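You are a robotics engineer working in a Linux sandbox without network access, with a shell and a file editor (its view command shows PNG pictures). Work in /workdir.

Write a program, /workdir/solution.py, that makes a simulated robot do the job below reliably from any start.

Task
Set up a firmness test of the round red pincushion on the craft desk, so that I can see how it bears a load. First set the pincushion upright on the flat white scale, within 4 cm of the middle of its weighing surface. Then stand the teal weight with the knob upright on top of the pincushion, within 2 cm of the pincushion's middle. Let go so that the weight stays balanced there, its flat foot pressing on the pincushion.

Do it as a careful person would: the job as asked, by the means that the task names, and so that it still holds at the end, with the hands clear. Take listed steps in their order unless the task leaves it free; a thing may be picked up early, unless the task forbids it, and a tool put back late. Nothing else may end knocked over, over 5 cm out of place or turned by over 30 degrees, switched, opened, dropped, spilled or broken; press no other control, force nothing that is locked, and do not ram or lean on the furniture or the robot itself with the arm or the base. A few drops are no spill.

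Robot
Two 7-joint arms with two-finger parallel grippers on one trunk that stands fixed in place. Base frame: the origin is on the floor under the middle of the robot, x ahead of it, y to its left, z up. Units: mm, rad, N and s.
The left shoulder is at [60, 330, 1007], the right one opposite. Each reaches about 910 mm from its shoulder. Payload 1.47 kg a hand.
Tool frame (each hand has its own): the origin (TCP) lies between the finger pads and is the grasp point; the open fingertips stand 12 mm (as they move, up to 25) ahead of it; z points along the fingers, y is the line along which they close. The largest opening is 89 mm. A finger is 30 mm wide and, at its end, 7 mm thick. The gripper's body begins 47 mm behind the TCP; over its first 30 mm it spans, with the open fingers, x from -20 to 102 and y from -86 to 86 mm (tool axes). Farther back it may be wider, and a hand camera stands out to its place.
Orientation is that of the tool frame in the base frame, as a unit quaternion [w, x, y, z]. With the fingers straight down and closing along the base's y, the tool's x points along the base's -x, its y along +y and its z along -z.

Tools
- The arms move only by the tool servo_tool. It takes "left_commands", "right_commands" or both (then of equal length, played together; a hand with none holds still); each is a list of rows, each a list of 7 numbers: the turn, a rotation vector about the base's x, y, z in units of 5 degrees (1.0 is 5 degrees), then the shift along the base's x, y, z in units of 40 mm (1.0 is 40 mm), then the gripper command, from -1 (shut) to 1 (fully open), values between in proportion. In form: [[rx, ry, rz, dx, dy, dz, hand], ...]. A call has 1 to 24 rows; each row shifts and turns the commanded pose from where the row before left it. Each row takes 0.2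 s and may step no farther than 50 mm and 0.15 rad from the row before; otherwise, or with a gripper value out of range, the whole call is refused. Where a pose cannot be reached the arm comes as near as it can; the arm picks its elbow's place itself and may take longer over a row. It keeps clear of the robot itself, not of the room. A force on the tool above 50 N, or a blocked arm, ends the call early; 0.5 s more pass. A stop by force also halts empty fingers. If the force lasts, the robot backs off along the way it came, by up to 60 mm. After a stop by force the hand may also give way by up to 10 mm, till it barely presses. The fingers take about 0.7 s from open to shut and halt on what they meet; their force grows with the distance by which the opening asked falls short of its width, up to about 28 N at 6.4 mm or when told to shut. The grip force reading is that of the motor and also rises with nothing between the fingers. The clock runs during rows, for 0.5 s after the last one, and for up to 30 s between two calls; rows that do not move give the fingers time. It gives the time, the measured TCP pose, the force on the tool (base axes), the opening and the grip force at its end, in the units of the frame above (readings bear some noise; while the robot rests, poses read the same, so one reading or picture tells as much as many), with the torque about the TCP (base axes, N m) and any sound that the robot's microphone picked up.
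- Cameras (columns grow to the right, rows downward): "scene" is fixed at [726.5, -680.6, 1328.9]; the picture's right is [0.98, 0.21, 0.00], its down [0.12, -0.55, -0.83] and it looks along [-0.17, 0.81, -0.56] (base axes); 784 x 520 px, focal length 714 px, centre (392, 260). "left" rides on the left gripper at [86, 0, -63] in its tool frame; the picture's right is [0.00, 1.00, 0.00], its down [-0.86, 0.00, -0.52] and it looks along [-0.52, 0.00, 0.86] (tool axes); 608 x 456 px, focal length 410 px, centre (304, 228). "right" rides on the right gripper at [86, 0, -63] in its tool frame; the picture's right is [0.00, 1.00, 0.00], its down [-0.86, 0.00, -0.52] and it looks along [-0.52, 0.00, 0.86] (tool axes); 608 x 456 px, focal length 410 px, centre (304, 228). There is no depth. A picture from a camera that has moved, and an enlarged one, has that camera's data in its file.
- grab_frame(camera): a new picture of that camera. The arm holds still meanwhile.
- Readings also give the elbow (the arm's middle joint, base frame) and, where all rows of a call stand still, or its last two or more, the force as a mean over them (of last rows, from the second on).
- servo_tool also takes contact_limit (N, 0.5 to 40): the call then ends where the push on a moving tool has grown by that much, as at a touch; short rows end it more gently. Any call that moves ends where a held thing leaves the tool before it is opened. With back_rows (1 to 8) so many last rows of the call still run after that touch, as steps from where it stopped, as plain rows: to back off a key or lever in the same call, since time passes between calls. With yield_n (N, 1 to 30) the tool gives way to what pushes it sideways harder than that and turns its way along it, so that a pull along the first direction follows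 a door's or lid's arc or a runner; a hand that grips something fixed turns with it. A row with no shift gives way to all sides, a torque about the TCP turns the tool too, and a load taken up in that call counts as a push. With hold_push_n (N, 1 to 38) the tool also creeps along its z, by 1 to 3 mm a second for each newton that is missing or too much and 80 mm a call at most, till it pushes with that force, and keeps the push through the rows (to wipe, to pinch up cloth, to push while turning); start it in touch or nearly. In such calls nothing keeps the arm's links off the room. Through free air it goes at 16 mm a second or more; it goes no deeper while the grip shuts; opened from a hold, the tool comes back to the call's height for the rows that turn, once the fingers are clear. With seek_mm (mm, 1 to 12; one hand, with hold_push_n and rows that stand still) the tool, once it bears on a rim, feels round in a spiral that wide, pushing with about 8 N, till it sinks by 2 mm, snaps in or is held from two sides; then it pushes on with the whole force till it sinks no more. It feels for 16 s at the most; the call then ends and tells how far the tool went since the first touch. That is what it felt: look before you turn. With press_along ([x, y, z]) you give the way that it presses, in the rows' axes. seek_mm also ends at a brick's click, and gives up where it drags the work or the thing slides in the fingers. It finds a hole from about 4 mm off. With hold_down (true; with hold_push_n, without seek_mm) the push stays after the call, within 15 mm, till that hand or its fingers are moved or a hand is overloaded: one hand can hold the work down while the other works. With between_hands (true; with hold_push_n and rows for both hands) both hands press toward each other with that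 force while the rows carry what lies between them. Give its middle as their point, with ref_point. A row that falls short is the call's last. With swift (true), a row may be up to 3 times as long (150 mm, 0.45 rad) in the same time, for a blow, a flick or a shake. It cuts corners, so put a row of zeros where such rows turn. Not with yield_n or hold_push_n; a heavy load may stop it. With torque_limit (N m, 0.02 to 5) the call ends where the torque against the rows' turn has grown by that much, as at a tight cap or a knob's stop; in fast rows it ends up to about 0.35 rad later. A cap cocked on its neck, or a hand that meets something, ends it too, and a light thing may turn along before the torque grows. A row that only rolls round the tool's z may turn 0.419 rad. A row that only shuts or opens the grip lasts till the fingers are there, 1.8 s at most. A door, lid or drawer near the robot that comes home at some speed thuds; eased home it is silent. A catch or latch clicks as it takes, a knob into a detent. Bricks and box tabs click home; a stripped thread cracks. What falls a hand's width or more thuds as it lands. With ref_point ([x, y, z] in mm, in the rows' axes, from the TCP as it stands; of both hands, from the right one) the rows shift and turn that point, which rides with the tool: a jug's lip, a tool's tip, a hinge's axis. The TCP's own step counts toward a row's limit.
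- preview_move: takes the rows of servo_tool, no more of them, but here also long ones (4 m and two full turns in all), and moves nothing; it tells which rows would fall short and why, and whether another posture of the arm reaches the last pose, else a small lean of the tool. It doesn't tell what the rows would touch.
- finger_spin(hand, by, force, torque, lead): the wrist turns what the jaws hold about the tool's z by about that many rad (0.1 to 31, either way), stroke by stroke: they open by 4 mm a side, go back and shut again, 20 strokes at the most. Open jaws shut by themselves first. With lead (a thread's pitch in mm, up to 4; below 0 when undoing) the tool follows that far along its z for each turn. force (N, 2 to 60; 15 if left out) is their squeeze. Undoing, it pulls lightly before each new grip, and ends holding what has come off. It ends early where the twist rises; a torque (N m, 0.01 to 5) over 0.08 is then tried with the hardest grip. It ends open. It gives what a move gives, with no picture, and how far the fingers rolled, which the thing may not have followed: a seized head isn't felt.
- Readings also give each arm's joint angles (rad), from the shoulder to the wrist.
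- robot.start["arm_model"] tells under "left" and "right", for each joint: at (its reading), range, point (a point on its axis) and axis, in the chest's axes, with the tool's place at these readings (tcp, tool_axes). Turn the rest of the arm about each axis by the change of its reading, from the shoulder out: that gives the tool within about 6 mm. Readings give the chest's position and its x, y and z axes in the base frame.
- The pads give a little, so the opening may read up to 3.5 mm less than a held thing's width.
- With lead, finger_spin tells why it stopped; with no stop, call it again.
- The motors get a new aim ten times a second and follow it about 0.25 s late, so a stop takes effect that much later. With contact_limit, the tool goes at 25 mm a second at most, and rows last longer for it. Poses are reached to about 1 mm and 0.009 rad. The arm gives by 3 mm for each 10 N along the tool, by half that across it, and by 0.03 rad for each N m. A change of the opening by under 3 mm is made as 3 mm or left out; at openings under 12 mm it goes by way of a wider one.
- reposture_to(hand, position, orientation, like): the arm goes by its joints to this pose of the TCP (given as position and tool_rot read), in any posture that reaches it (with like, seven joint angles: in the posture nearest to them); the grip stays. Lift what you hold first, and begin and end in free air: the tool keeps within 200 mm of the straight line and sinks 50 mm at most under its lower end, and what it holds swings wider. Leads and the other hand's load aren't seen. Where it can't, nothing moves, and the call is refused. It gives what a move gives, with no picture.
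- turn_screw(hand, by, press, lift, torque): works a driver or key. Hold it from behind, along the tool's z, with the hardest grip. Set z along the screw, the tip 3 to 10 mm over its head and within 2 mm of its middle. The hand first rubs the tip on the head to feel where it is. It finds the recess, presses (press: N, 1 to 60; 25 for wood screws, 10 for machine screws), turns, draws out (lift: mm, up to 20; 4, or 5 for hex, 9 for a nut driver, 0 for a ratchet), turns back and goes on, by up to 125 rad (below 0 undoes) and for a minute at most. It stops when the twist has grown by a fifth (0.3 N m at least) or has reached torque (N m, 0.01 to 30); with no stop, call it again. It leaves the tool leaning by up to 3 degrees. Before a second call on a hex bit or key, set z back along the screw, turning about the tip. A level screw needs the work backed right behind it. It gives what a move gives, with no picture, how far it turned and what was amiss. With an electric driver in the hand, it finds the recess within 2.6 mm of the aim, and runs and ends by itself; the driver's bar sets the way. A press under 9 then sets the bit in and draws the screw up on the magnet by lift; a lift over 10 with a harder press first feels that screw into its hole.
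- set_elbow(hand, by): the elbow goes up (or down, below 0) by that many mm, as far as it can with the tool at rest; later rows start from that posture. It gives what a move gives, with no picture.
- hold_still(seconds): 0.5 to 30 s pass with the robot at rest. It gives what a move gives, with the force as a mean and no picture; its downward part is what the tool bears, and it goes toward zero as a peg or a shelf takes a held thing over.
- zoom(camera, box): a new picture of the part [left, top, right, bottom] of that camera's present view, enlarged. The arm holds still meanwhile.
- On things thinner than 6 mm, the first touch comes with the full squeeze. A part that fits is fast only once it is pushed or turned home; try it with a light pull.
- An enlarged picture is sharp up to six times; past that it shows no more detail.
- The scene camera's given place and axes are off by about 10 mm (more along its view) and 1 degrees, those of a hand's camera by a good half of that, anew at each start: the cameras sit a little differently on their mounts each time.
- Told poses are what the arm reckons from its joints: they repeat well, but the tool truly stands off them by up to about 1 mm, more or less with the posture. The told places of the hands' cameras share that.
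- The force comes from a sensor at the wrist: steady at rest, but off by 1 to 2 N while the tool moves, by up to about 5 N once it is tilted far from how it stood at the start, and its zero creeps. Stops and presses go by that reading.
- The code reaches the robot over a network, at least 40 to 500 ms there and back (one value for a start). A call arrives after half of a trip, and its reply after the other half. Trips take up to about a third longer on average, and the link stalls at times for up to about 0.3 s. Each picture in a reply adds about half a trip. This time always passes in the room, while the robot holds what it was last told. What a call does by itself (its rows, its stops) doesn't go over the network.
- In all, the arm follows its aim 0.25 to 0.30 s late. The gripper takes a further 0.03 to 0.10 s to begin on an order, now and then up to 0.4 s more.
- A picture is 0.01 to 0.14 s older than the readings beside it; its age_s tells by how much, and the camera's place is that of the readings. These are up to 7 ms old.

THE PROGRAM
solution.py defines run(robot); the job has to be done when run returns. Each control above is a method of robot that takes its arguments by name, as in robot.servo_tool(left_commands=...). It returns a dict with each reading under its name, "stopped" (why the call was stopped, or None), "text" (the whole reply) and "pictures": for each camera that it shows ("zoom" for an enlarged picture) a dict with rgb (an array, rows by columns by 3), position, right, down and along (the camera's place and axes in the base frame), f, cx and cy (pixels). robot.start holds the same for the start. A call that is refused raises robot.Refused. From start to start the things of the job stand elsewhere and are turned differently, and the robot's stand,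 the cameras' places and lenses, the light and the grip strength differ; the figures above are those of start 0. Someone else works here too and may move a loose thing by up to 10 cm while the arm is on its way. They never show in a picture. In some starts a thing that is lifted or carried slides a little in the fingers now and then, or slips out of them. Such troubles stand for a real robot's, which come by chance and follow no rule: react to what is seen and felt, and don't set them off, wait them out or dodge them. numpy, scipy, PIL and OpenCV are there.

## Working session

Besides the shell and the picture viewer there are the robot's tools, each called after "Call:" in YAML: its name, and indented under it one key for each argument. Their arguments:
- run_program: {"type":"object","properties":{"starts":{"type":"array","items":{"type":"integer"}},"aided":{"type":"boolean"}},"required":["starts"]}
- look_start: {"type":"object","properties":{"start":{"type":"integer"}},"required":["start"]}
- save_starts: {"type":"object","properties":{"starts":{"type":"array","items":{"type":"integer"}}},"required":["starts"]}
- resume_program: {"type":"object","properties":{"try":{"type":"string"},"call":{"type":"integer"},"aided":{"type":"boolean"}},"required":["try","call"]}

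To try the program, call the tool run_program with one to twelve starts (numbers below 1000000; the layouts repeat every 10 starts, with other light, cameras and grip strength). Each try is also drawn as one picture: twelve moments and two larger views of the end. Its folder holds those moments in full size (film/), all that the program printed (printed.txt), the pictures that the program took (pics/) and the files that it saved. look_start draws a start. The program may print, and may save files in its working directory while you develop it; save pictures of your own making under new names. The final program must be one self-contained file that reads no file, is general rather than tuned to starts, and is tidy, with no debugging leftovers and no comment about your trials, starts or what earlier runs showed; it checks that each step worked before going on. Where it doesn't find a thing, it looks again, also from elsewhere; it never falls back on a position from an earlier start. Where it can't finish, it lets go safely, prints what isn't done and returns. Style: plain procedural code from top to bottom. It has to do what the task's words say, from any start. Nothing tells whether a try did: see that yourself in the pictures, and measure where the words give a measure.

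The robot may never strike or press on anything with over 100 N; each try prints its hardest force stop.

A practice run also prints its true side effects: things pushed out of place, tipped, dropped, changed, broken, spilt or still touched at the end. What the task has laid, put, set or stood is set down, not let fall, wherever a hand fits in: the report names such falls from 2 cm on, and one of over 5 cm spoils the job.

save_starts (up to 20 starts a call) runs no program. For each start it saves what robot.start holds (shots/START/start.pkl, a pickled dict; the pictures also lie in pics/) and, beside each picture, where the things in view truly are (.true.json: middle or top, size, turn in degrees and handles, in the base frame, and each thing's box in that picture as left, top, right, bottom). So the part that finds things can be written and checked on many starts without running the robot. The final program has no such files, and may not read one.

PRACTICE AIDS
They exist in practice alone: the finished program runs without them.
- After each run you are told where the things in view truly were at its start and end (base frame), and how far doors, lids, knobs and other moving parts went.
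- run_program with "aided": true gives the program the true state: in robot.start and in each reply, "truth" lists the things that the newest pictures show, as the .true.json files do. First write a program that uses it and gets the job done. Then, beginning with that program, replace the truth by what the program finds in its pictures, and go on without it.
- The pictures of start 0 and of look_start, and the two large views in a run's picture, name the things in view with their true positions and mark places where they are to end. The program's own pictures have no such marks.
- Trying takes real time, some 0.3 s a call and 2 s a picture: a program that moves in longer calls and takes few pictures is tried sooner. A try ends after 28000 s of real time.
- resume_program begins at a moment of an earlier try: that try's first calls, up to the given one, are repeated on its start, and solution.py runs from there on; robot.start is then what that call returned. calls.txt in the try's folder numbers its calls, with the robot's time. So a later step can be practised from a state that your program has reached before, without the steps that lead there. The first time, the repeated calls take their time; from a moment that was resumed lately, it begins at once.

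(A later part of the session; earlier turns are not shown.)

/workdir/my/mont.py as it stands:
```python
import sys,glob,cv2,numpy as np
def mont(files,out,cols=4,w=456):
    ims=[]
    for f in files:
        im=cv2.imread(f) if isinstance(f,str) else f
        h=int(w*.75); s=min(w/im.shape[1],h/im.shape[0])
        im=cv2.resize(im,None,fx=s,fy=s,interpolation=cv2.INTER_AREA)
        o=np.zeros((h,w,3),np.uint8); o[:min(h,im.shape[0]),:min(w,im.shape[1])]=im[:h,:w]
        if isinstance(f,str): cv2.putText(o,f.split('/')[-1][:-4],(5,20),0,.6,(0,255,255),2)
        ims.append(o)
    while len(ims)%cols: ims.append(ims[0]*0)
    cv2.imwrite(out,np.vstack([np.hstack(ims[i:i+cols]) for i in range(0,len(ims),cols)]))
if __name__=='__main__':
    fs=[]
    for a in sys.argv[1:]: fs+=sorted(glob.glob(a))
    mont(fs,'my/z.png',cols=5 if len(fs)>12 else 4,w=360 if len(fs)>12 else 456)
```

```bash
cd /workdir; python3 -c "
import pickle,numpy as np
for i in range(20):
    s=pickle.load(open(f'shots/{i}/start.pkl','rb'))
    print(i,s['left_joint angles'],s['left_tool_rot'],s['right_joint angles'],s['right_tool_rot'])
L=pickle.load(open('runs/005_start4/log.pkl','rb'))
for n,k,o in L[1:3]: print(n,o['text'])
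L=pickle.load(open('runs/005_start10/log.pkl','rb'))
for n,k,o in L:
    if o['stopped'] and 'left the' in o['stopped']: print(o['text'][:200],'...',o['text'][-300:], list(o))
"; ls runs/005_start4
```

```text
0 [0.717, -0.133, -0.206, 1.981, -0.028, 1.292, -2.621] [0.0, 0.0, 1.0, 0.0] [1.037, -0.45, -0.377, 2.101, -0.162, 1.463, -2.431] [0.0, 0.0, 1.0, 0.0]
1 [0.473, -0.382, -0.344, 2.236, -0.131, 1.269, -2.951] [-0.001, 0.0, 1.0, 0.0] [0.747, -0.145, -0.237, 1.984, -0.035, 1.297, -2.621] [0.001, 0.0, 1.0, 0.0]
2 [1.365, -0.232, -0.915, 2.08, -0.195, 1.21, -2.608] [0.0, 0.0, 1.0, 0.0] [1.105, -0.539, -0.435, 2.121, -0.218, 1.518, -2.405] [0.0, 0.0, 1.0, 0.0]
3 [0.689, -0.213, -0.236, 2.164, -0.054, 1.185, -2.663] [0.001, 0.001, 1.0, 0.001] [1.897, -0.712, -1.522, 1.738, -0.716, 1.475, -2.669] [0.0, 0.001, 1.0, 0.0]
4 [-0.904, -0.297, 0.473, 2.009, 0.136, 1.398, 2.67] [0.0, 0.0, 1.0, 0.0] [0.476, 0.187, 0.251, 1.728, -0.049, 1.232, -2.4] [0.0, 0.001, 1.0, 0.0]
5 [1.07, -0.433, -0.4, 2.1, -0.166, 1.445, -2.417] [0.0, 0.0, 1.0, 0.0] [1.344, -0.667, -0.738, 2.07, -0.431, 1.595, -2.431] [0.0, 0.0, 1.0, 0.0]
6 [1.82, -0.522, -1.309, 2.016, -0.52, 1.309, -2.447] [0.0, 0.0, 1.0, -0.001] [1.389, -0.616, -0.77, 2.035, -0.414, 1.576, -2.424] [0.0, 0.0, 1.0, 0.0]
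7 [0.703, -0.216, -0.234, 2.016, -0.051, 1.335, -2.655] [0.0, 0.0, 1.0, 0.0] [1.965, -0.695, -1.548, 1.778, -0.703, 1.426, -2.594] [0.0, 0.0, 1.0, 0.0]
8 [0.682, -0.304, -0.262, 2.129, -0.08, 1.306, -2.69] [0.0, 0.001, 1.0, 0.0] [1.082, -0.372, -0.396, 2.073, -0.143, 1.415, -2.41] [0.0, 0.0, 1.0, 0.0]
9 [0.452, -0.098, 0.052, 2.096, 0.003, 1.143, -2.639] [0.0, 0.0, 1.0, 0.001] [1.33, -0.686, -0.74, 2.108, -0.44, 1.578, -2.428] [-0.001, 0.0, 1.0, 0.0]
10 [0.719, -0.136, -0.204, 1.955, -0.028, 1.318, -2.62] [0.0, 0.001, 1.0, 0.0] [1.436, -0.435, -0.878, 2.143, -0.342, 1.302, -2.44] [0.0, 0.0, 1.0, 0.0]
11 [1.344, -0.667, -0.738, 2.07, -0.431, 1.599, -2.431] [0.0, 0.0, 1.0, 0.001] [1.454, -0.319, -0.867, 2.004, -0.246, 1.356, -2.473] [0.0, 0.001, 1.0, 0.0]
12 [0.675, -0.307, -0.265, 2.185, -0.084, 1.255, -2.693] [0.0, 0.0, 1.0, 0.0] [1.415, -0.504, -0.866, 2.183, -0.389, 1.321, -2.426] [0.001, -0.001, 1.0, 0.001]
13 [1.065, -0.408, -0.389, 2.054, -0.152, 1.468, -2.421] [0.0, 0.0, 1.0, 0.0] [1.283, -0.754, -0.74, 2.225, -0.482, 1.529, -2.423] [0.001, 0.0, 1.0, -0.001]
14 [-0.737, -0.293, 0.311, 2.059, 0.089, 1.361, 2.686] [0.0, 0.0, 1.0, 0.001] [0.824, 0.131, 0.073, 1.6, -0.009, 1.41, -2.244] [0.0, 0.0, 1.0, 0.0]
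15 [0.7, -0.195, -0.225, 2.091, -0.045, 1.241, -2.651] [0.0, 0.001, 1.0, 0.0] [1.332, -0.689, -0.733, 2.094, -0.44, 1.595, -2.429] [0.0, 0.0, 1.0, 0.0]
16 [0.204, 0.047, 0.279, 1.81, -0.014, 1.285, -2.655] [0.0, 0.0, 1.0, 0.0] [1.33, -0.677, -0.78, 2.204, -0.461, 1.468, -2.416] [0.001, 0.001, 1.0, 0.0]
17 [0.478, -0.101, 0.038, 1.963, 0.003, 1.279, -2.627] [0.0, 0.0, 1.0, 0.0] [2.026, -0.726, -1.534, 1.681, -0.726, 1.511, -2.585] [0.001, -0.001, 1.0, 0.0]
18 [1.745, -0.723, -1.421, 1.908, -0.724, 1.415, -2.632] [0.001, -0.001, 1.0, 0.0] [1.054, -0.374, -0.374, 2.035, -0.134, 1.459, -2.421] [-0.001, 0.001, 1.0, 0.0]
19 [0.504, -0.038, 0.058, 1.848, 0.003, 1.332, -2.58] [0.0, 0.0, 1.0, 0.0] [1.344, -0.197, -1.11, 2.032, -0.183, 1.204, -2.833] [-0.001, 0.001, 1.0, 0.003]
servo_tool time_s: 3.2
left_position: [403.0, 369.8, 1077.5]
left_tool_rot: [0.0, -0.65, 0.76, 0.002]
left_wrist_force: [0.1, 0.0, 0.0]
left_ft_torque: [0.0, 0.01, 0.0]
left_width: 88.8
left_grip_force: 0.2
left_joint angles: [-2.546, -1.754, 0.408, 1.95, 1.162, 2.7, 3.06]
left_elbow: [317.8, 181.0, 1000.9]
left hand out of reach, approached as far as the arm can: row 12 (row 12: the arm would meet the robot's body; short by 10.0 mm and 0.122 rad)
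right_position: [462.6, 13.5, 997.6]
right_tool_rot: [0.0, 0.001, 1.0, 0.0]
right_wrist_force: [-0.6, 0.0, 0.4]
right_ft_torque: [0.01, -0.1, 0.0]
right_width: 88.8
right_grip_force: 0.0
right_joint angles: [0.476, 0.187, 0.251, 1.73, -0.049, 1.232, -2.4]
right_elbow: [146.9, -270.0, 1285.1]
left joints allow a turn about the tool's z of: [6.283, 0.0]
chest position: [0.0, -0.1, 1007.0]
chest axes: [[1.0, 0.0, 0.0], [0.0, 1.0, 0.0], [0.0, 0.0, 1.0]]
servo_tool time_s: 4.2
left_position: [402.8, 369.4, 1078.0]
left_tool_rot: [0.0, -0.65, 0.76, 0.002]
left_wrist_force: [-0.1, 0.1, -0.1]
left_ft_torque: [-0.02, -0.01, 0.0]
left_width: 88.8
left_grip_force: 0.0
left_joint angles: [-2.546, -1.752, 0.408, 1.95, 1.162, 2.7, 3.06]
left_elbow: [316.9, 180.9, 1001.0]
left hand out of reach, approached as far as the arm can: row 1 (row 1: the arm would meet the robot's body; short by 10.0 mm and 0.14 rad)
right_position: [462.6, 13.5, 997.6]
right_tool_rot: [0.0, 0.001, 1.0, 0.0]
right_wrist_force: [-0.6, -0.1, 0.5]
right_ft_torque: [0.02, -0.09, 0.0]
right_width: 88.8
right_grip_force: 0.0
right_joint angles: [0.476, 0.187, 0.251, 1.73, -0.049, 1.232, -2.4]
right_elbow: [146.9, -270.0, 1285.1]
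left joints allow a turn about the tool's z of: [6.283, 0.0]
chest position: [0.0, -0.1, 1007.0]
chest axes: [[1.0, 0.0, 0.0], [0.0, 1.0, 0.0], [0.0, 0.0, 1.0]]
time_s: 24.5
left_position: [360.4, 249.7, 1084.2]
left_tool_rot: [0.001, 1.0, 0.002, -0.002]
left_wrist_force: [0.1, 0.0, -0.4]
left_ft_torque: [0.0, 0.01, 0.0]
left_width: 88.9
left_grip_force: 0.0
 ... t_elbow: [326.8, -221.0, 1080.1]
right joints allow a turn about the tool's z of: [3.665, -3.665]
chest position: [0.0, 0.1, 1007.0]
chest axes: [[1.0, 0.0, 0.0], [0.0, 1.0, 0.0], [0.0, 0.0, 1.0]]
stopped in row 4 (right hand): the held thing left the tool; the commanded pose is now the measured one ['stopped', 'text', 'time_s', 'left_position', 'left_tool_rot', 'left_wrist_force', 'left_ft_torque', 'left_width', 'left_grip_force', 'left_joint angles', 'left_elbow', 'right_position', 'right_tool_rot', 'right_wrist_force', 'right_ft_torque', 'right_width', 'right_grip_force', 'right_joint angles', 'right_elbow', "right joints allow a turn about the tool's z of", 'chest position', 'chest axes', 'stopped in row 4 (right hand)', 'truth', 'pictures']
time_s: 70.0
left_position: [628.2, -152.1, 899.2]
left_tool_rot: [0.072, 0.919, -0.329, 0.205]
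left_wrist_force: [0.3, 0.0, 0.0]
left_ft_torque: [0.01, 0.03, 0.01]
left_width: 0.0
left_grip_force: 18 ... ow: [-26.8, -417.9, 1278.0]
left joints allow a turn about the tool's z of: [3.491, -3.316]
chest position: [0.0, 0.1, 1007.0]
chest axes: [[1.0, 0.0001, 0.0], [-0.0001, 1.0, 0.0], [0.0, 0.0, 1.0]]
stopped in row 4 (left hand): the held thing left the tool; the commanded pose is now the measured one ['stopped', 'text', 'time_s', 'left_position', 'left_tool_rot', 'left_wrist_force', 'left_ft_torque', 'left_width', 'left_grip_force', 'left_joint angles', 'left_elbow', 'right_position', 'right_tool_rot', 'right_wrist_force', 'right_ft_torque', 'right_width', 'right_grip_force', 'right_joint angles', 'right_elbow', "left joints allow a turn about the tool's z of", 'chest position', 'chest axes', 'stopped in row 4 (left hand)', 'truth', 'pictures']
time_s: 87.2
left_position: [650.3, 22.5, 898.6]
left_tool_rot: [0.05, 0.949, -0.227, 0.211]
left_wrist_force: [0.1, -0.2, -0.4]
left_ft_torque: [0.03, -0.02, 0.03]
left_width: 0.0
left_grip_force: 16 ... w: [-26.8, -417.9, 1278.0]
left joints allow a turn about the tool's z of: [3.665, -3.665]
chest position: [0.0, 0.1, 1007.0]
chest axes: [[1.0, 0.0001, 0.0], [-0.0001, 1.0, 0.0], [0.0, 0.0, 1.0]]
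stopped in row 11 (left hand): the held thing left the tool; the commanded pose is now the measured one ['stopped', 'text', 'time_s', 'left_position', 'left_tool_rot', 'left_wrist_force', 'left_ft_torque', 'left_width', 'left_grip_force', 'left_joint angles', 'left_elbow', 'right_position', 'right_tool_rot', 'right_wrist_force', 'right_ft_torque', 'right_width', 'right_grip_force', 'right_joint angles', 'right_elbow', "left joints allow a turn about the tool's z of", 'chest position', 'chest axes', 'stopped in row 11 (left hand)', 'truth', 'pictures']
calls.txt
film
film.png
log.pkl
pics
printed.txt
solution.py
```

```bash
cd /workdir; cat > my/data.py <<'E'
import pickle,glob,numpy as np
from scipy.spatial.transform import Rotation as Rot
def R_of(q): return Rot.from_quat([q[1],q[2],q[3],q[0]]).as_matrix()
def views(path):
    L=pickle.load(open(path,'rb')); st=None
    for i,(n,k,o) in enumerate(L):
        if 'left_position' in o: st=o
        for cam,p in o.get('pictures',{}).items():
            yield dict(i=i,cam=cam,pic=p,st=st,truth=o.get('truth'),n=n)
def starts():
    import json,os
    for d in sorted(glob.glob('shots/*'),key=lambda s:int(s.split('/')[1])):
        s=pickle.load(open(d+'/start.pkl','rb'))
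        for cam,p in s['pictures'].items():
            yield dict(i=int(d.split('/')[1]),cam=cam,pic=p,st=s,truth=json.load(open(f'{d}/pics/000_{cam}.true.json'))['things'])
E
cat > my/t1.py <<'E'
import sys; sys.path.insert(0,'my')
from data import *; from mont import mont; import cv2
ims=[]
for s in (1,2,3,5,6,7,8,9,10):
    V=[v for v in views(f'runs/005_start{s}/log.pkl') if v['i']>0]
    for v in (V[3],V[-2]):
        rgb=v['pic']['rgb']; ims.append(rgb[...,::-1].copy())
        hsv=cv2.cvtColor(cv2.GaussianBlur(rgb,(0,0),1).astype(np.float32)/255,cv2.COLOR_RGB2HSV)
        h=(hsv[...,0]+180)%360-180
        ims.append(cv2.applyColorMap(np.clip((h+10)*255/45,0,255).astype(np.uint8),cv2.COLORMAP_TURBO))
mont(ims,'my/z.png',cols=6,w=304)
E
python3 my/t1.py
```

```text
(no output)
```

View /workdir/my/z.png

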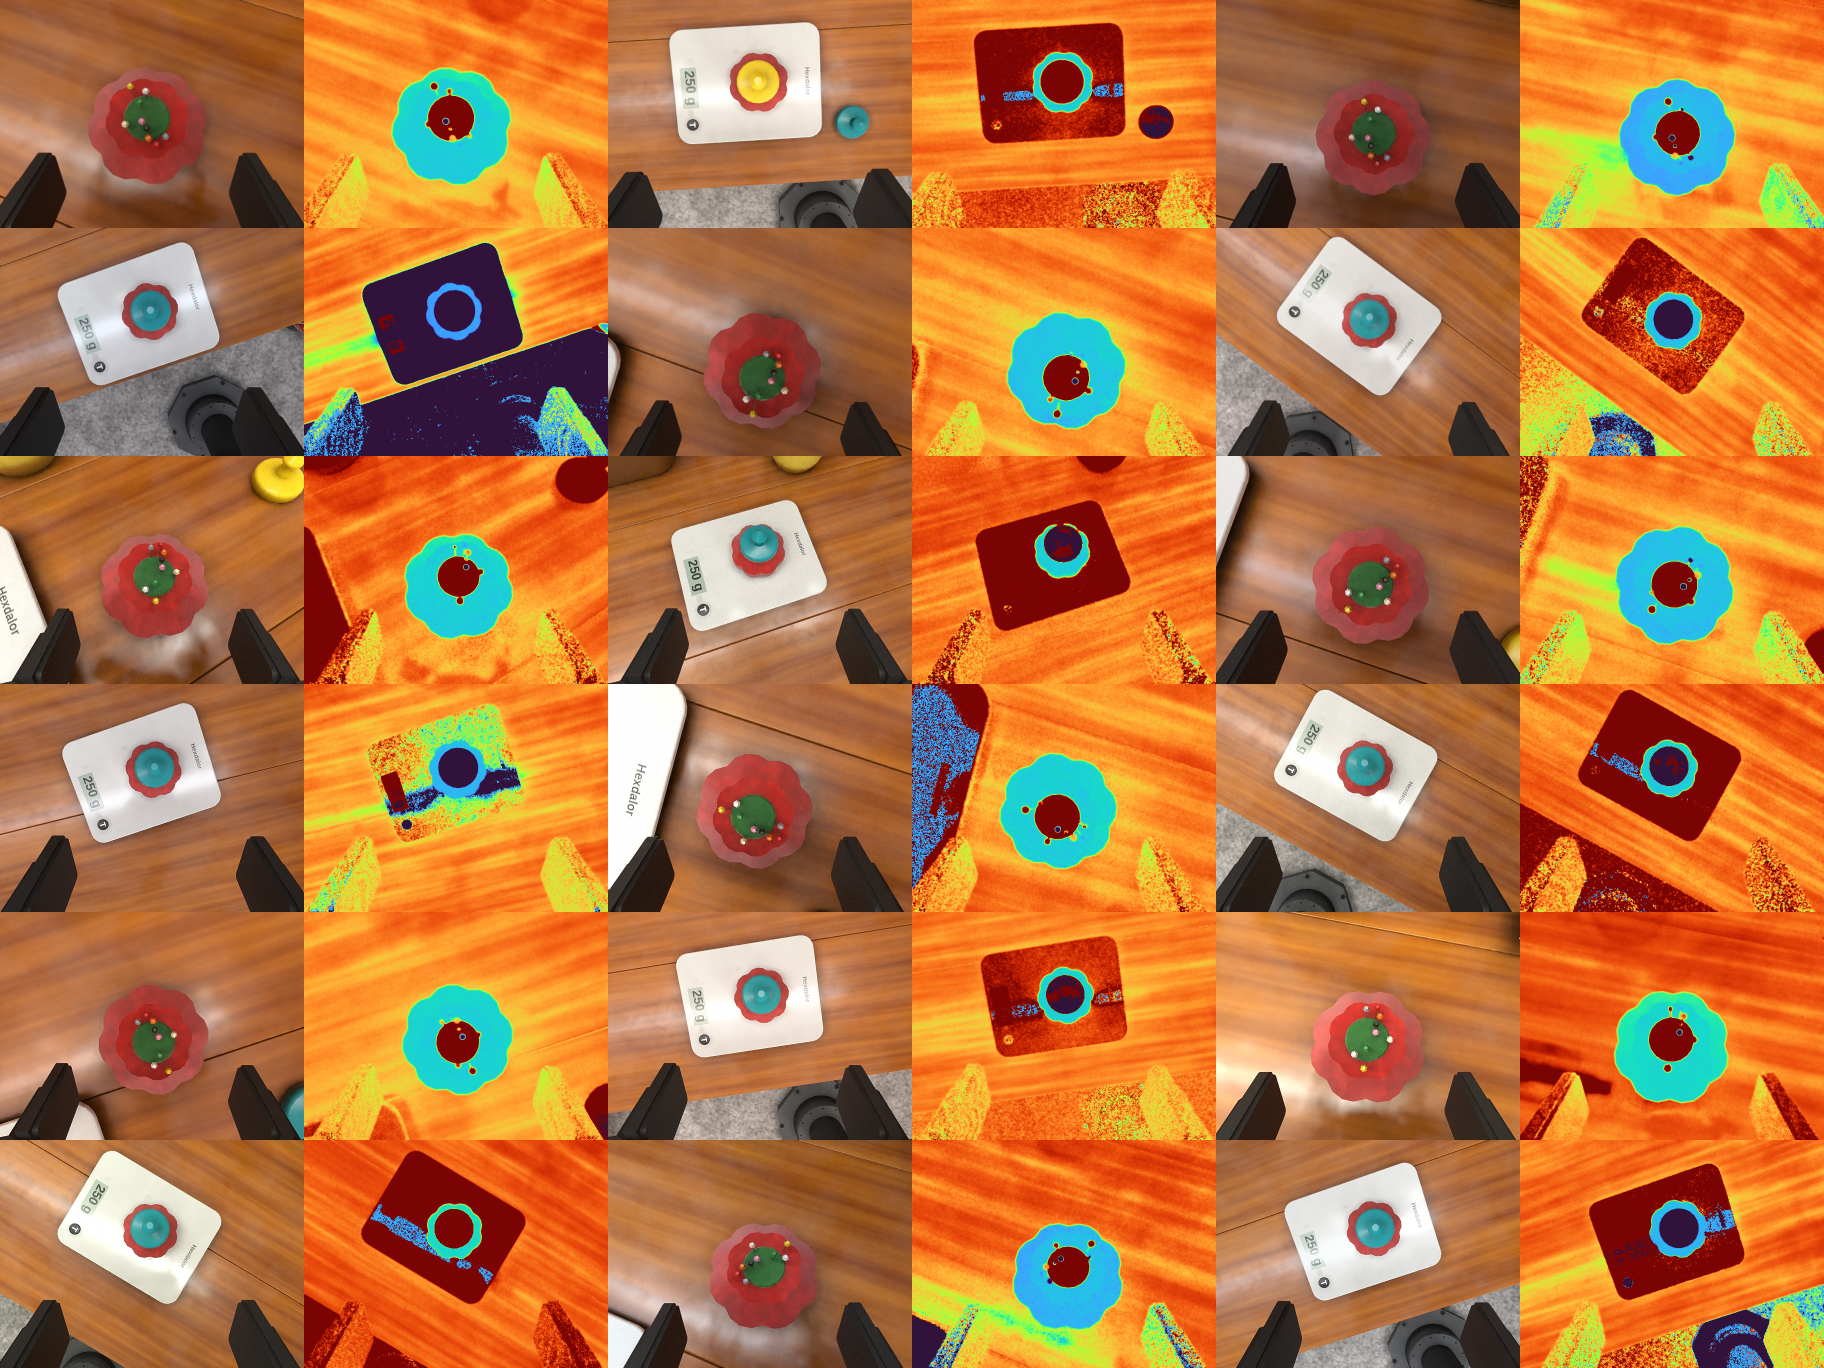

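```bash
cd /workdir; cat > my/t2.py <<'E'
import sys; sys.path.insert(0,'my')
from data import *; from mont import mont; import cv2
ims=[]
for s in (2,5,9):
    V=[v for v in views(f'runs/005_start{s}/log.pkl') if v['i']>0]
    for j in (7,12,13,14,16,17,18,19): ims.append(V[j]['pic']['rgb'][...,::-1].copy())
mont(ims,'my/z.png',cols=8,w=240)
E
python3 my/t2.py
```

```text
(no output)
```

View /workdir/my/z.png

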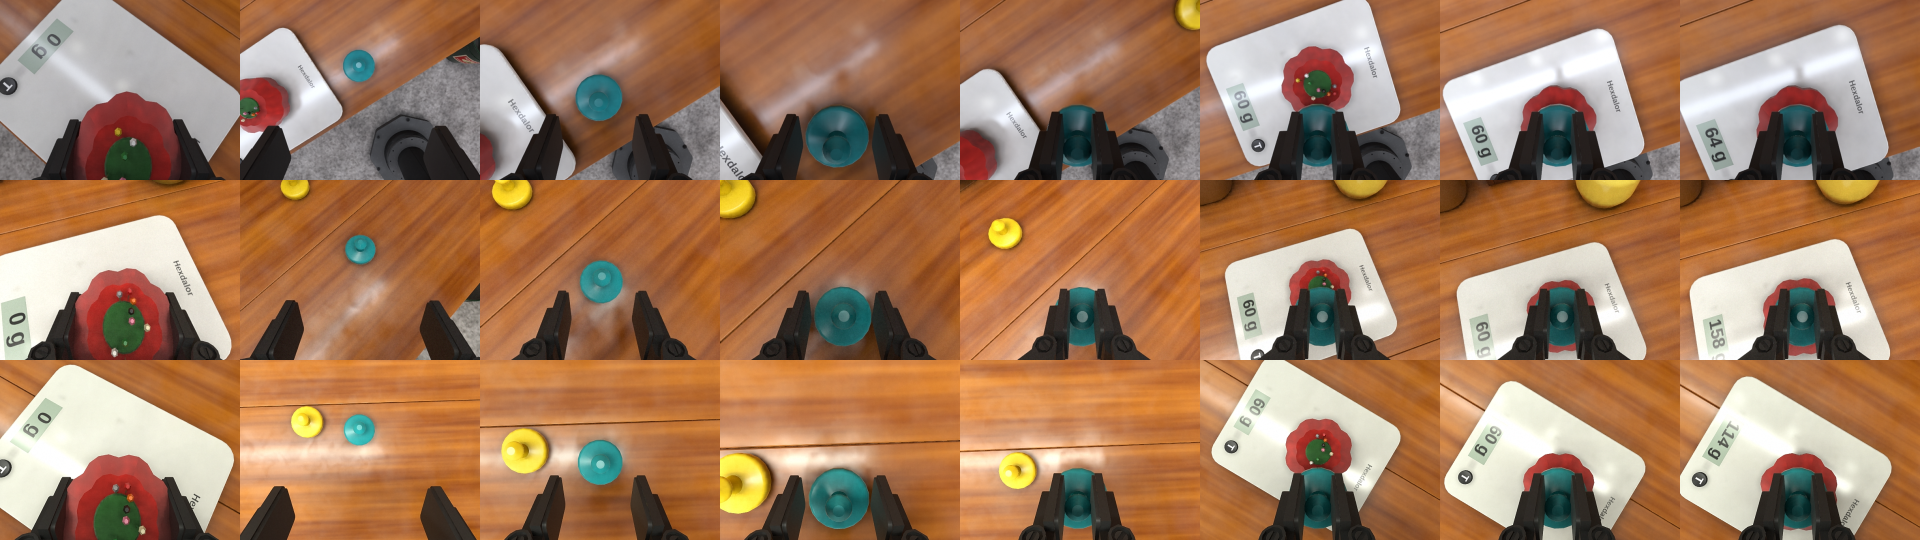

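```bash
cd /workdir; cat > my/t3.py <<'E'
import sys; sys.path.insert(0,'my')
import json,cv2,numpy as np
from scipy.optimize import least_squares
from mont import mont
def proj(v,P):
    d=P-v['position']; z=d@v['along']
    return np.stack([v['cx']+v['f']*(d@v['right'])/z,v['cy']+v['f']*(d@v['down'])/z],-1)
A=np.linspace(0,2*np.pi,48,endpoint=False)
def ring(r,z): return np.stack([r*np.cos(A),r*np.sin(A),0*A+z],1)
def draw(n,foot,prof):
    v={k:np.array(x) for k,x in json.load(open(f'runs/002_start0/pics/{n}_zoom.json')).items()}
    im=cv2.imread(f'runs/002_start0/pics/{n}_zoom.png')
    r,z,(u,w)=foot
    d=v['along']+v['right']*(u-v['cx'])/v['f']+v['down']*(w-v['cy'])/v['f']
    p=v['position']+d*(760+z-v['position'][2])/d[2]-[0,0,z]; print(p)
    for r,z in prof:
        cv2.polylines(im,[np.int32(proj(v,p+ring(r,z))*8)],True,(255,255,255),1,cv2.LINE_AA,3)
    return im
a=draw('009',(0,48,(399,180)),[(21,48),(35,33),(35,15),(21,0),(12,49)])
b=draw('010',(0,38,(374,112)),[(4,38),(9.5,32),(8,14),(26,9),(26,2)])
cv2.imwrite('my/z.png',np.hstack([a,b]))
E
python3 my/t3.py
```

```text
[860.34227069 -21.55725404 760.        ]
[ 625.41902792 -206.23702334  760.        ]
```

View /workdir/my/z.png

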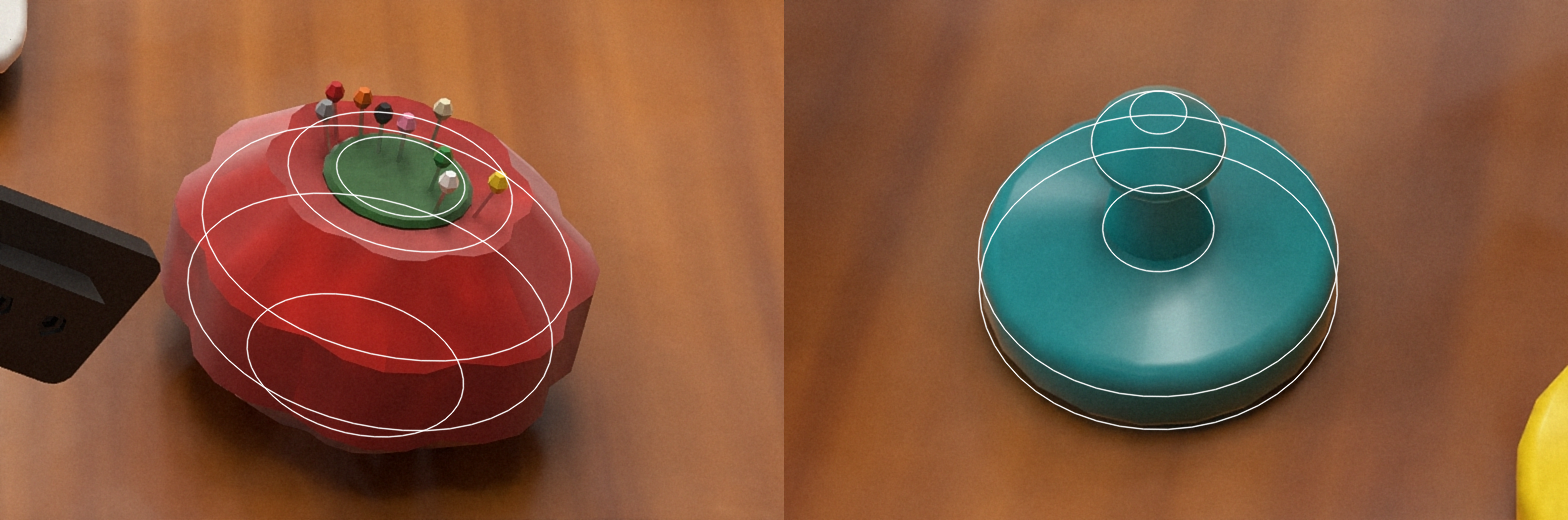

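```bash
cd /workdir; cat > my/cal.py <<'E'
import sys; sys.path.insert(0,'my')
import cv2,numpy as np,pickle
from scipy.optimize import least_squares
from scipy import ndimage
from data import *
def proj(v,P):
    d=P-v['position']; z=d@v['along']
    return np.stack([v['cx']+v['f']*(d@v['right'])/z,v['cy']+v['f']*(d@v['down'])/z],-1)
A=np.linspace(0,2*np.pi,32,endpoint=False)
def rings(prof): return np.vstack([np.stack([r*np.cos(A),r*np.sin(A),0*A+z],1) for r,z in prof])
def sd(px,P):
    H=P[cv2.convexHull(P.astype(np.float32),returnPoints=False)[:,0]]
    e=np.roll(H,-1,0)-H; n=np.stack([e[:,1],-e[:,0]],1)/np.maximum(np.hypot(*e.T),1e-9)[:,None]
    return (px@n.T-(H*n).sum(1)).max(1)
def masks(rgb):
    h,s,v=cv2.split(cv2.cvtColor(cv2.GaussianBlur(rgb,(0,0),1).astype(np.float32)/255,cv2.COLOR_RGB2HSV))
    k=np.ones((3,3),np.uint8)
    m=dict(red=((h>340)|(h<11))&(s>.3)&(v>.1),teal=(h>160)&(h<210)&(s>.25)&(v>.08),green=(h>85)&(h<150)&(s>.2)&(v>.1),wood=(h>12)&(h<38)&(s>.3)&(v>.2))
    m={a:cv2.morphologyEx(b.astype(np.uint8),cv2.MORPH_OPEN,k) for a,b in m.items()}
    wv=np.median(v[m['wood']>0])
    m['dark']=cv2.morphologyEx((v<.55*wv).astype(np.uint8),cv2.MORPH_OPEN,k)
    return m
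def contour(m,n=60):
    cs=cv2.findContours(m,cv2.RETR_EXTERNAL,cv2.CHAIN_APPROX_NONE)[0]
    if not cs: return None
    c=max(cs,key=cv2.contourArea)[:,0]
    if len(c)<100 or c.min()<3 or c[:,0].max()>604 or c[:,1].max()>452: return None
    return c
if __name__=='__main__':
  D={}
  for s in (1,2,3,5,6,7,8,9,10):
    for v in views(f'runs/005_start{s}/log.pkl'):
        if v['cam']=='scene' or v['st'][v['cam']+'_width']<45: continue
        h=v['cam']; m=masks(v['pic']['rgb']); T={}
        for t in v['truth']:
            if t['name']=='pincushion': T['red']=np.array(t['centre'])-[0,0,24]
            if t['name']=='pattern weight' and 'teal' not in T: T['teal']=np.array(t['centre'])-[0,0,19]
        if s==1: T.pop('teal',None)
        if 55<v['st'][h+'_width']<80: continue
        R=R_of(v['st'][h+'_tool_rot']); p=np.array(v['st'][h+'_position'])
        pic={k:x for k,x in v['pic'].items() if k!='rgb'}
        dd=cv2.dilate(m['dark'],np.ones((5,5),np.uint8)); dd[:290]=0
        obs=[]
        for k in T:
            c=contour(m[k])
            if c is None or dd[c[:,1],c[:,0]].mean()>.1: continue
            if np.linalg.norm(c.mean(0)-proj(pic,T[k]+[0,0,15]))>40: continue
            if k=='red' and T.get('teal',[0,0,0])[2]>800: continue
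            if k=='red' and s==1 and v['i']>66: continue
            obs.append((k,T[k],c[np.linspace(0,len(c)-1,50).astype(int)].astype(float)))
            if k=='red':
                g=contour(m['green']*cv2.fillPoly(0*m['red'],[c],1))
                if g is not None: obs.append(('green',T[k],g[np.linspace(0,len(g)-1,20).astype(int)].astype(float)))
        fing=None
        if v['st'][h+'_width']>88:
            cs=cv2.findContours(m['dark'],cv2.RETR_LIST,cv2.CHAIN_APPROX_NONE)[0]
            c=np.vstack(cs)[:,0]; w=cv2.dilate(m['wood']&(1-m['dark']),np.ones((5,5),np.uint8))
            fing=c[(w[c[:,1],c[:,0]]>0)&(c[:,1]>280)&(c[:,1]<452)]
        D.setdefault((s,h),[]).append(dict(pic=pic,R=R,p=p,obs=obs,fing=fing))
  D={k:v for k,v in D.items() if sum(len(x['obs']) for x in v)>=6}
  keys=list(D); print([(k,sum(len(x['obs']) for x in D[k])) for k in keys])
  def cam(x,e):
      Q=Rot.from_rotvec(x['R']@e[3:]/100).as_matrix(); p=x['pic']
      return dict(p,position=p['position']+x['R']@e[:3],right=Q@p['right'],down=Q@p['down'],along=Q@p['along'])
  def models(s):
      return dict(red=[rings([(s[0],0),(s[1],s[2]),(s[1],s[3]),(s[4],s[5])])],green=[rings([(s[6],s[7])])],
         teal=[rings([(s[8]-1.5,0),(s[8],2),(s[8],s[9]),(s[8]-3,s[9]+2.5),(8,15)]),rings([(7.5,14),(6,30)]),rings([(6,28),(s[10],s[11]),(4,38)])])
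  s0=np.array([24,39,15,33,24,48,13,49,26,9,9.5,32])
  def res(q):
      M=models(q[:12]); out=[(q[:12]-s0)/3]
      for i,k in enumerate(keys):
          e=q[12+6*i:18+6*i]; out.append(e/[4,4,4,.5,.5,.5])
          for x in D[k]:
              c=cam(x,e)
              for kind,foot,px in x['obs']:
                  out.append(np.min([sd(px,proj(c,foot+P)) for P in M[kind]],0)*(.4 if kind!='teal' else .6))
      return np.concatenate(out)
  r=least_squares(res,np.r_[s0,np.zeros(6*len(keys))],loss='soft_l1',max_nfev=25,diff_step=None)
  np.set_printoptions(precision=2,suppress=True,linewidth=150)
  print(r.x[:12],np.sqrt(np.mean(r.fun**2))); E=r.x[12:].reshape(-1,6); print(E)
  pickle.dump((D,keys,E),open('my/cal.pkl','wb'))
  import matplotlib
E
time python3 my/cal.py
```

```text
numpy/_core/fromnumeric.py:3860: RuntimeWarning: Mean of empty slice.
  return _methods._mean(a, axis=axis, dtype=dtype,
numpy/_core/_methods.py:144: RuntimeWarning: invalid value encountered in divide
  ret = ret.dtype.type(ret / rcount)
Traceback (most recent call last):
  File "/workdir/my/cal.py", line 57, in <module>
    c=np.vstack(cs)[:,0]; w=cv2.dilate(m['wood']&(1-m['dark']),np.ones((5,5),np.uint8))
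      ~~~~~~~~~^^^^
ValueError: need at least one array to concatenate

real	0m0.435s
user	0m0.513s
sys	0m0.082s
```

```bash
cd /workdir; sed -i "s/wv=np.median(v\[m\['wood'\]>0\])/wv=np.median(v[m['wood']>0]) if m['wood'].any() else .5/; /import matplotlib/d" my/cal.py; export OMP_NUM_THREADS=1 OPENBLAS_NUM_THREADS=1; time python3 my/cal.py
```

```text
[((1, 'right'), 8), ((1, 'left'), 8), ((2, 'right'), 9), ((3, 'right'), 16), ((5, 'left'), 12), ((6, 'right'), 12), ((6, 'left'), 12), ((7, 'right'), 13), ((8, 'left'), 15), ((9, 'right'), 12), ((10, 'right'), 15), ((10, 'left'), 14)]
[24.   38.32 16.   32.81 24.   48.   12.74 47.64 25.06  7.98  8.45 30.39] 0.9548452198494984
[[ -7.94   1.57   1.75  -0.07   0.44   0.01]
 [-12.21   0.96  16.99  -1.4    0.3    0.44]
 [ -0.69  -3.95   1.55  -0.27   0.79   0.33]
 [  3.05  -1.52   4.26   0.27   0.79  -0.78]
 [  0.06  -2.55  -8.36  -1.03   0.21  -0.33]
 [ -6.46  -0.73   2.94   0.42  -0.23   0.08]
 [ -7.12  -2.96  -1.09  -0.28   0.92  -0.04]
 [ -3.29   4.93  -0.94   0.17  -0.6    0.4 ]
 [ -0.44  -0.88  -6.3    0.69  -0.13  -0.75]
 [ -2.69  -0.97  -0.96  -0.32   2.31  -0.85]
 [  3.35  -1.86  -4.5   -0.89   1.54   0.54]
 [ -1.14  -6.81   0.07   0.89   0.61   0.15]]
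real	0m15.042s
user	0m14.728s
sys	0m0.475s
```

```bash
cd /workdir; cat > my/cal2.py <<'E'
import sys; sys.path.insert(0,'my')
from cal import *
D,keys,E=pickle.load(open('my/cal.pkl','rb'))
np.set_printoptions(precision=2,suppress=True,linewidth=150)
def toolcam(x,e):
    p=x['pic'];R=x['R'];Q=Rot.from_rotvec(e[3:]/100).as_matrix()
    return dict(p,position=R.T@(p['position']-x['p'])+e[:3],right=Q@R.T@p['right'],down=Q@R.T@p['down'],along=Q@R.T@p['along'])
im=np.zeros((700,1400,3),np.uint8); rng=np.random.default_rng(0)
for k,e in zip(keys,E):
    if k==(1,'left'): continue
    col=rng.integers(80,255,3).tolist()
    x=max([x for x in D[k] if x['fing'] is not None],key=lambda x:len(x['fing']))
    c=toolcam(x,e); print(k,toolcam(x,0*e)['position'],toolcam(x,0*e)['along'],c['f'])
    px=x['fing']; d=c['along']+np.outer((px[:,0]-c['cx'])/c['f'],c['right'])+np.outer((px[:,1]-c['cy'])/c['f'],c['down'])
    for j,s in enumerate((-1,1)):
        t=(s*44.45-c['position'][1])/d[:,1]; P=c['position']+d[t>0]*t[t>0,None]
        for X,_,Z in P:
            u,v=int(350+j*700+X*8),int(250-Z*8)
            if 0<=u-700*j<700 and 0<=v<700: im[v,u]=col
for j in (0,1):
    cv2.rectangle(im,(350+700*j-120,250-96),(350+700*j+120,699),(255,255,255),1)
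cv2.imwrite('my/z.png',cv2.dilate(im,np.ones((2,2))))
E
python3 my/cal2.py
```

```text
(1, 'right') [ 86.07   0.6  -63.07] [-0.52 -0.    0.86] 410.2
(2, 'right') [ 85.61   0.19 -62.35] [-0.52 -0.    0.86] 410.2
(3, 'right') [ 85.81   0.29 -62.93] [-0.51  0.    0.86] 410.2
(5, 'left') [ 87.1  -0.3 -62. ] [-0.52 -0.    0.86] 410.2
(6, 'right') [ 85.1    0.27 -62.28] [-0.52  0.    0.86] 410.2
(6, 'left') [ 86.9   -0.62 -62.  ] [-0.52  0.    0.86] 410.2
(7, 'right') [ 86.    0.6 -62.7] [-0.52  0.    0.86] 410.2
(8, 'left') [ 86.45  -0.55 -62.06] [-0.52  0.    0.86] 410.2
(9, 'right') [ 85.8    1.08 -62.67] [-0.52  0.    0.86] 410.2
(10, 'right') [ 86.2   0.4 -62.9] [-0.52  0.    0.86] 410.2
(10, 'left') [ 86.7   -0.27 -62.  ] [-0.52  0.    0.86] 410.2
```

View /workdir/my/z.png

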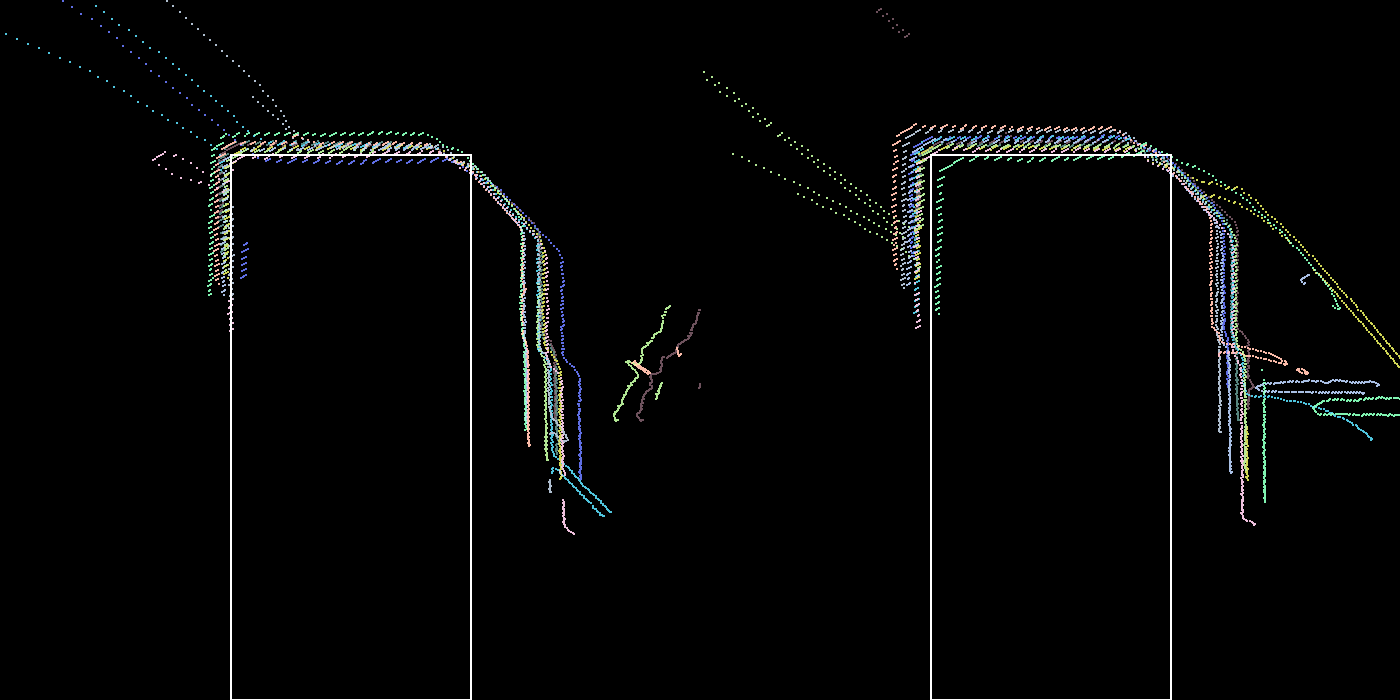

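```bash
cd /workdir; cat > my/cal3.py <<'E'
import sys; sys.path.insert(0,'my')
from cal import *
D,keys,E=pickle.load(open('my/cal.pkl','rb'))
np.set_printoptions(precision=2,suppress=True,linewidth=150)
E=np.array([e for k,e in zip(keys,E) if k!=(1,'left')]); keys=[k for k in keys if k!=(1,'left')]
for k in keys[:4]: print(k,np.ptp([x['R'].T@(x['pic']['position']-x['p']) for x in D[k]],axis=0))
def cam(x,e):
    Q=Rot.from_rotvec(x['R']@e[3:]/100).as_matrix(); p=x['pic']
    return dict(p,position=p['position']+x['R']@e[:3],right=Q@p['right'],down=Q@p['down'],along=Q@p['along'])
def models(s):
    return dict(red=[rings([(24,0),(s[0],s[1]),(s[0],s[2]),(24,48)])],green=[rings([(s[3],s[4])])],
       teal=[rings([(s[5]-1.5,0),(s[5],2),(s[5],s[6]),(s[5]-3,s[6]+2.5),(8,15)]),rings([(7.5,14),(6,30)]),rings([(6,28),(s[7],s[8]),(4,38)])])
def finger(f,s):
    a,tip,t,c,y0=f
    return np.array([[sx*x,s*y,z] for sx in (-1,1) for y in (y0,y0+t) for x,z in ((a-c,tip),(a,tip-c),(a,-30))])
s0=np.array([38.3,16,33,12.7,48,25.1,8,9,31, 15.5,13,7,1,44.45])
FP={}
for k,e in zip(keys,E):
    x=max([x for x in D[k] if x['fing'] is not None],key=lambda x:len(x['fing'])); c=cam(x,e); px=x['fing'].astype(float)
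    d=np.min([sd(px,proj(c,x['p']+finger(s0[9:],s)@x['R'].T)) for s in (-1,1)],0)
    side=np.abs(px[:,0]-proj(c,x['p'])[0])<np.abs(proj(c,x['p']+x['R']@[15,51.5,0])[0]-proj(c,x['p'])[0])
    FP[k]=(x,px[(np.abs(d)<8)&side][::4])
def fres(k,e,f):
    x,px=FP[k]; c=cam(x,e)
    return np.min([sd(px,proj(c,x['p']+finger(f,s)@x['R'].T)) for s in (-1,1)],0)
n=len(s0)
def res(q):
    M=models(q); out=[(q[:n]-s0)/np.r_[[3]*(n-1),.3]]
    for i,k in enumerate(keys):
        e=q[n+6*i:n+6+6*i]; out.append(e/[4,4,4,.5,.5,.5]); out.append(fres(k,e,q[9:n]))
        for x in D[k]:
            c=cam(x,e)
            for kind,foot,px in x['obs']:
                out.append(np.min([sd(px,proj(c,foot+P)) for P in M[kind]],0)*(.25 if kind!='teal' else .4))
    return np.concatenate(out)
r=least_squares(res,np.r_[s0,E.ravel()],loss='soft_l1',max_nfev=25)
print(r.x[:n]); E=r.x[n:].reshape(-1,6); M=models(r.x)
for k,e in zip(keys,E):
    f=least_squares(lambda e:np.r_[fres(k,e,r.x[9:n]),e/[4,4,4,.5,.5,.5]*3],np.zeros(6),loss='soft_l1')
    err=[]
    for x in D[k]:
        c=cam(x,f.x)
        for kind,foot,px in x['obs']:
            if kind=='green': continue
            g=least_squares(lambda p:np.min([sd(px,proj(c,foot+p+P)) for P in M[kind]],0),np.zeros(3),loss='soft_l1'); err.append(g.x)
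    print(k,e,f.x,round(np.std(fres(k,f.x,r.x[9:n])),2),'max',np.abs(err).max(0),'rms',np.sqrt(np.mean(np.square(err),0)))
E
export OMP_NUM_THREADS=1 OPENBLAS_NUM_THREADS=1; time python3 my/cal3.py
```

```text
(1, 'right') [0.52 0.49 0.54]
(2, 'right') [0.59 0.67 0.56]
(3, 'right') [2.58 1.37 2.4 ]
(5, 'left') [2.91 1.4  1.62]
[38.37 16.71 33.34 12.73 48.24 25.06  8.84  8.13 30.45 15.34 12.17  6.16  1.83 44.26]
(1, 'right') [-6.46  1.97  1.61  0.11 -0.13 -0.06] [-6.51  1.88  1.52  0.02 -0.01 -0.08] 0.62 max [0.35 0.56 0.8 ] rms [0.31 0.33 0.64]
(2, 'right') [-0.25 -4.05  0.8  -0.15  0.76  0.13] [ 0.19 -4.06  1.38 -0.08  0.03  0.06] 0.53 max [15.31  6.37 13.79] rms [6.91 2.86 6.38]
(3, 'right') [ 3.71 -1.07  3.46  0.25  0.72 -0.38] [ 4.13 -0.98  4.06  0.19  0.03 -0.25] 0.68 max [6.37 0.94 4.3 ] rms [1.98 0.55 2.05]
(5, 'left') [ 0.32 -2.27 -8.08 -0.78  0.15 -0.52] [ 0.43 -1.09 -7.94 -0.1   0.01  0.06] 1.16 max [2.21 1.06 5.05] rms [1.02 0.61 2.03]
(6, 'right') [-3.69  0.5   1.84  0.87 -1.14  0.37] [-4.24 -0.51  0.95  0.17 -0.05 -0.1 ] 0.75 max [2.01 0.77 4.73] rms [1.52 0.5  2.79]
(6, 'left') [-5.95 -2.18 -2.44  0.26  0.69 -0.37] [-5.45 -1.81 -1.92  0.42 -0.02 -0.13] 1.1 max [1.4  1.15 3.83] rms [0.85 0.67 1.82]
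(7, 'right') [-3.34  3.7  -1.98 -0.35 -0.36  0.39] [-3.53  3.75 -2.17 -0.07 -0.02  0.25] 1.46 max [3.98 3.45 9.12] rms [1.39 1.36 3.2 ]
(8, 'left') [ 0.46 -0.33 -7.16  0.77 -0.3  -0.43] [ 0.32 -0.29 -7.39  0.6  -0.05 -0.25] 1.1 max [1.83 2.46 4.82] rms [0.66 0.86 2.1 ]
(9, 'right') [-2.67 -0.66 -1.35 -0.19  2.41 -0.81] [-1.14  0.24  0.78  0.05  0.02 -0.14] 1.3 max [3.89 1.67 4.95] rms [2.39 0.87 2.67]
(10, 'right') [ 3.52 -1.85 -5.03 -0.79  1.65  0.36] [ 4.57 -2.06 -3.56 -0.81  0.04  0.18] 2.5 max [11.72  0.61  6.06] rms [4.36 0.41 2.91]
(10, 'left') [-1.34 -5.24 -0.51  1.4   0.77  0.45] [-0.94 -6.05  0.2   0.9   0.    0.01] 1.45 max [2.49 1.29 4.19] rms [1.52 0.54 1.7 ]
real	0m14.848s
user	0m14.793s
sys	0m0.052s
```

```bash
cd /workdir; cat >> my/cal3.py <<'E'
for k,e in zip(keys,E):
    if k not in [(2,'right'),(7,'right'),(9,'right'),(10,'right'),(5,'left')]: continue
    f=least_squares(lambda e:np.r_[fres(k,e,r.x[9:n]),e/[4,4,4,.5,.5,.5]*3],np.zeros(6),loss='soft_l1')
    out=[]
    for x in D[k]:
        c=cam(x,f.x)
        for kind,foot,px in x['obs']:
            if kind=='green': continue
            g=least_squares(lambda p:np.min([sd(px,proj(c,foot+p+P)) for P in M[kind]],0),np.zeros(3),loss='soft_l1')
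            out.append(f"{kind[0]}{np.linalg.norm(foot-c['position']):.0f}{np.round(g.x,1)}")
    print(k,' '.join(out))
E
export OMP_NUM_THREADS=1 OPENBLAS_NUM_THREADS=1; python3 my/cal3.py | tail -5 | tr -s ' '
```

```text
(2, 'right') t539[ 15.3 6.4 -13.8] r255[-1.7 -0.1 1.2] r174[-0.9 0.2 0.3] r178[-0.3 -0.4 0.3] r258[-0.6 0.2 -3.4]
(5, 'left') r261[-0.1 0.8 -0.6] r180[ 0.4 -0.2 0. ] r186[ 0.2 -0. -0.4] r262[-0.2 1.1 -0.4] t284[ 1.7 0.3 -2.3] t201[0.4 0.3 0.1] t204[ 0.1 0.5 -1.3] t283[ 2.2 0.8 -5. ]
(7, 'right') t365[ 4. 3.5 -9.1] r257[-0.1 0.4 1.6] r172[-0.2 0.2 0.7] r179[-0.4 1.1 1. ] r260[-0.3 0.6 0.7] t278[0.6 0.6 0.6] t194[0.3 1. 0.7] t198[0.4 0.8 0.1] t278[ 0.8 1. -1.9]
(9, 'right') r254[-1.6 -0.6 -5. ] r173[-0.9 -0.6 -1.6] r178[-0.4 -0.6 -1.6] r257[-1.7 -0.7 -4. ] t276[-3.9 0.7 -0.7] t192[-2. 0.3 0.4] t197[-2.3 -1. -1.3] t275[-3.8 -1.7 -3.1]
(10, 'right') t431[11.7 -0.4 -6.1] r260[-1.7 -0.5 -1.1] r178[-0.5 -0.6 -0.4] r260[-2.5 -0.6 -0.8] r259[-2.1 -0.2 -1.1] r179[-0.9 -0. -0. ] r184[-0.4 -0.4 -1.4] r262[-0.2 -0.1 -5.1]
```

```bash
cd /workdir; cat > my/t4.py <<'E'
import sys; sys.path.insert(0,'my')
from cal import *
import itertools
ims=[]
def box(im,v,p,R,x,y,z,col):
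    P=np.array(list(itertools.product(x,y,z)),float); U=proj(v,p+P@R.T)
    for i in range(8):
        for b in (1,2,4):
            if not i&b: cv2.line(im,tuple(np.int32(U[i])),tuple(np.int32(U[i|b])),col,1,cv2.LINE_AA)
for s,h in ((12,'right'),(15,'right'),(9,'left'),(14,'left')):
    st=pickle.load(open(f'shots/{s}/start.pkl','rb')); v=dict(st['pictures']['scene'])
    im=cv2.resize(v['rgb'][...,::-1],None,fx=2,fy=2,interpolation=cv2.INTER_CUBIC); v['f']*=2;v['cx']*=2;v['cy']*=2
    p=np.array(st[h+'_position']);R=R_of(st[h+'_tool_rot'])
    box(im,v,p,R,(-70,-35),(-20,20),(-150,-105),(0,255,0)); box(im,v,p,R,(70,102),(-22,22),(-85,-47),(0,255,255)); box(im,v,p,R,(-15,15),(-52,52),(-10,12),(255,0,255))
    c=np.int32(proj(v,p-R[:,2]*70)); im=cv2.copyMakeBorder(im,300,300,300,300,0); ims.append(im[c[1]+50:c[1]+550,c[0]+75:c[0]+525])
cv2.imwrite('my/z.png',np.hstack(ims))
E
python3 my/t4.py
```

```text
(no output)
```

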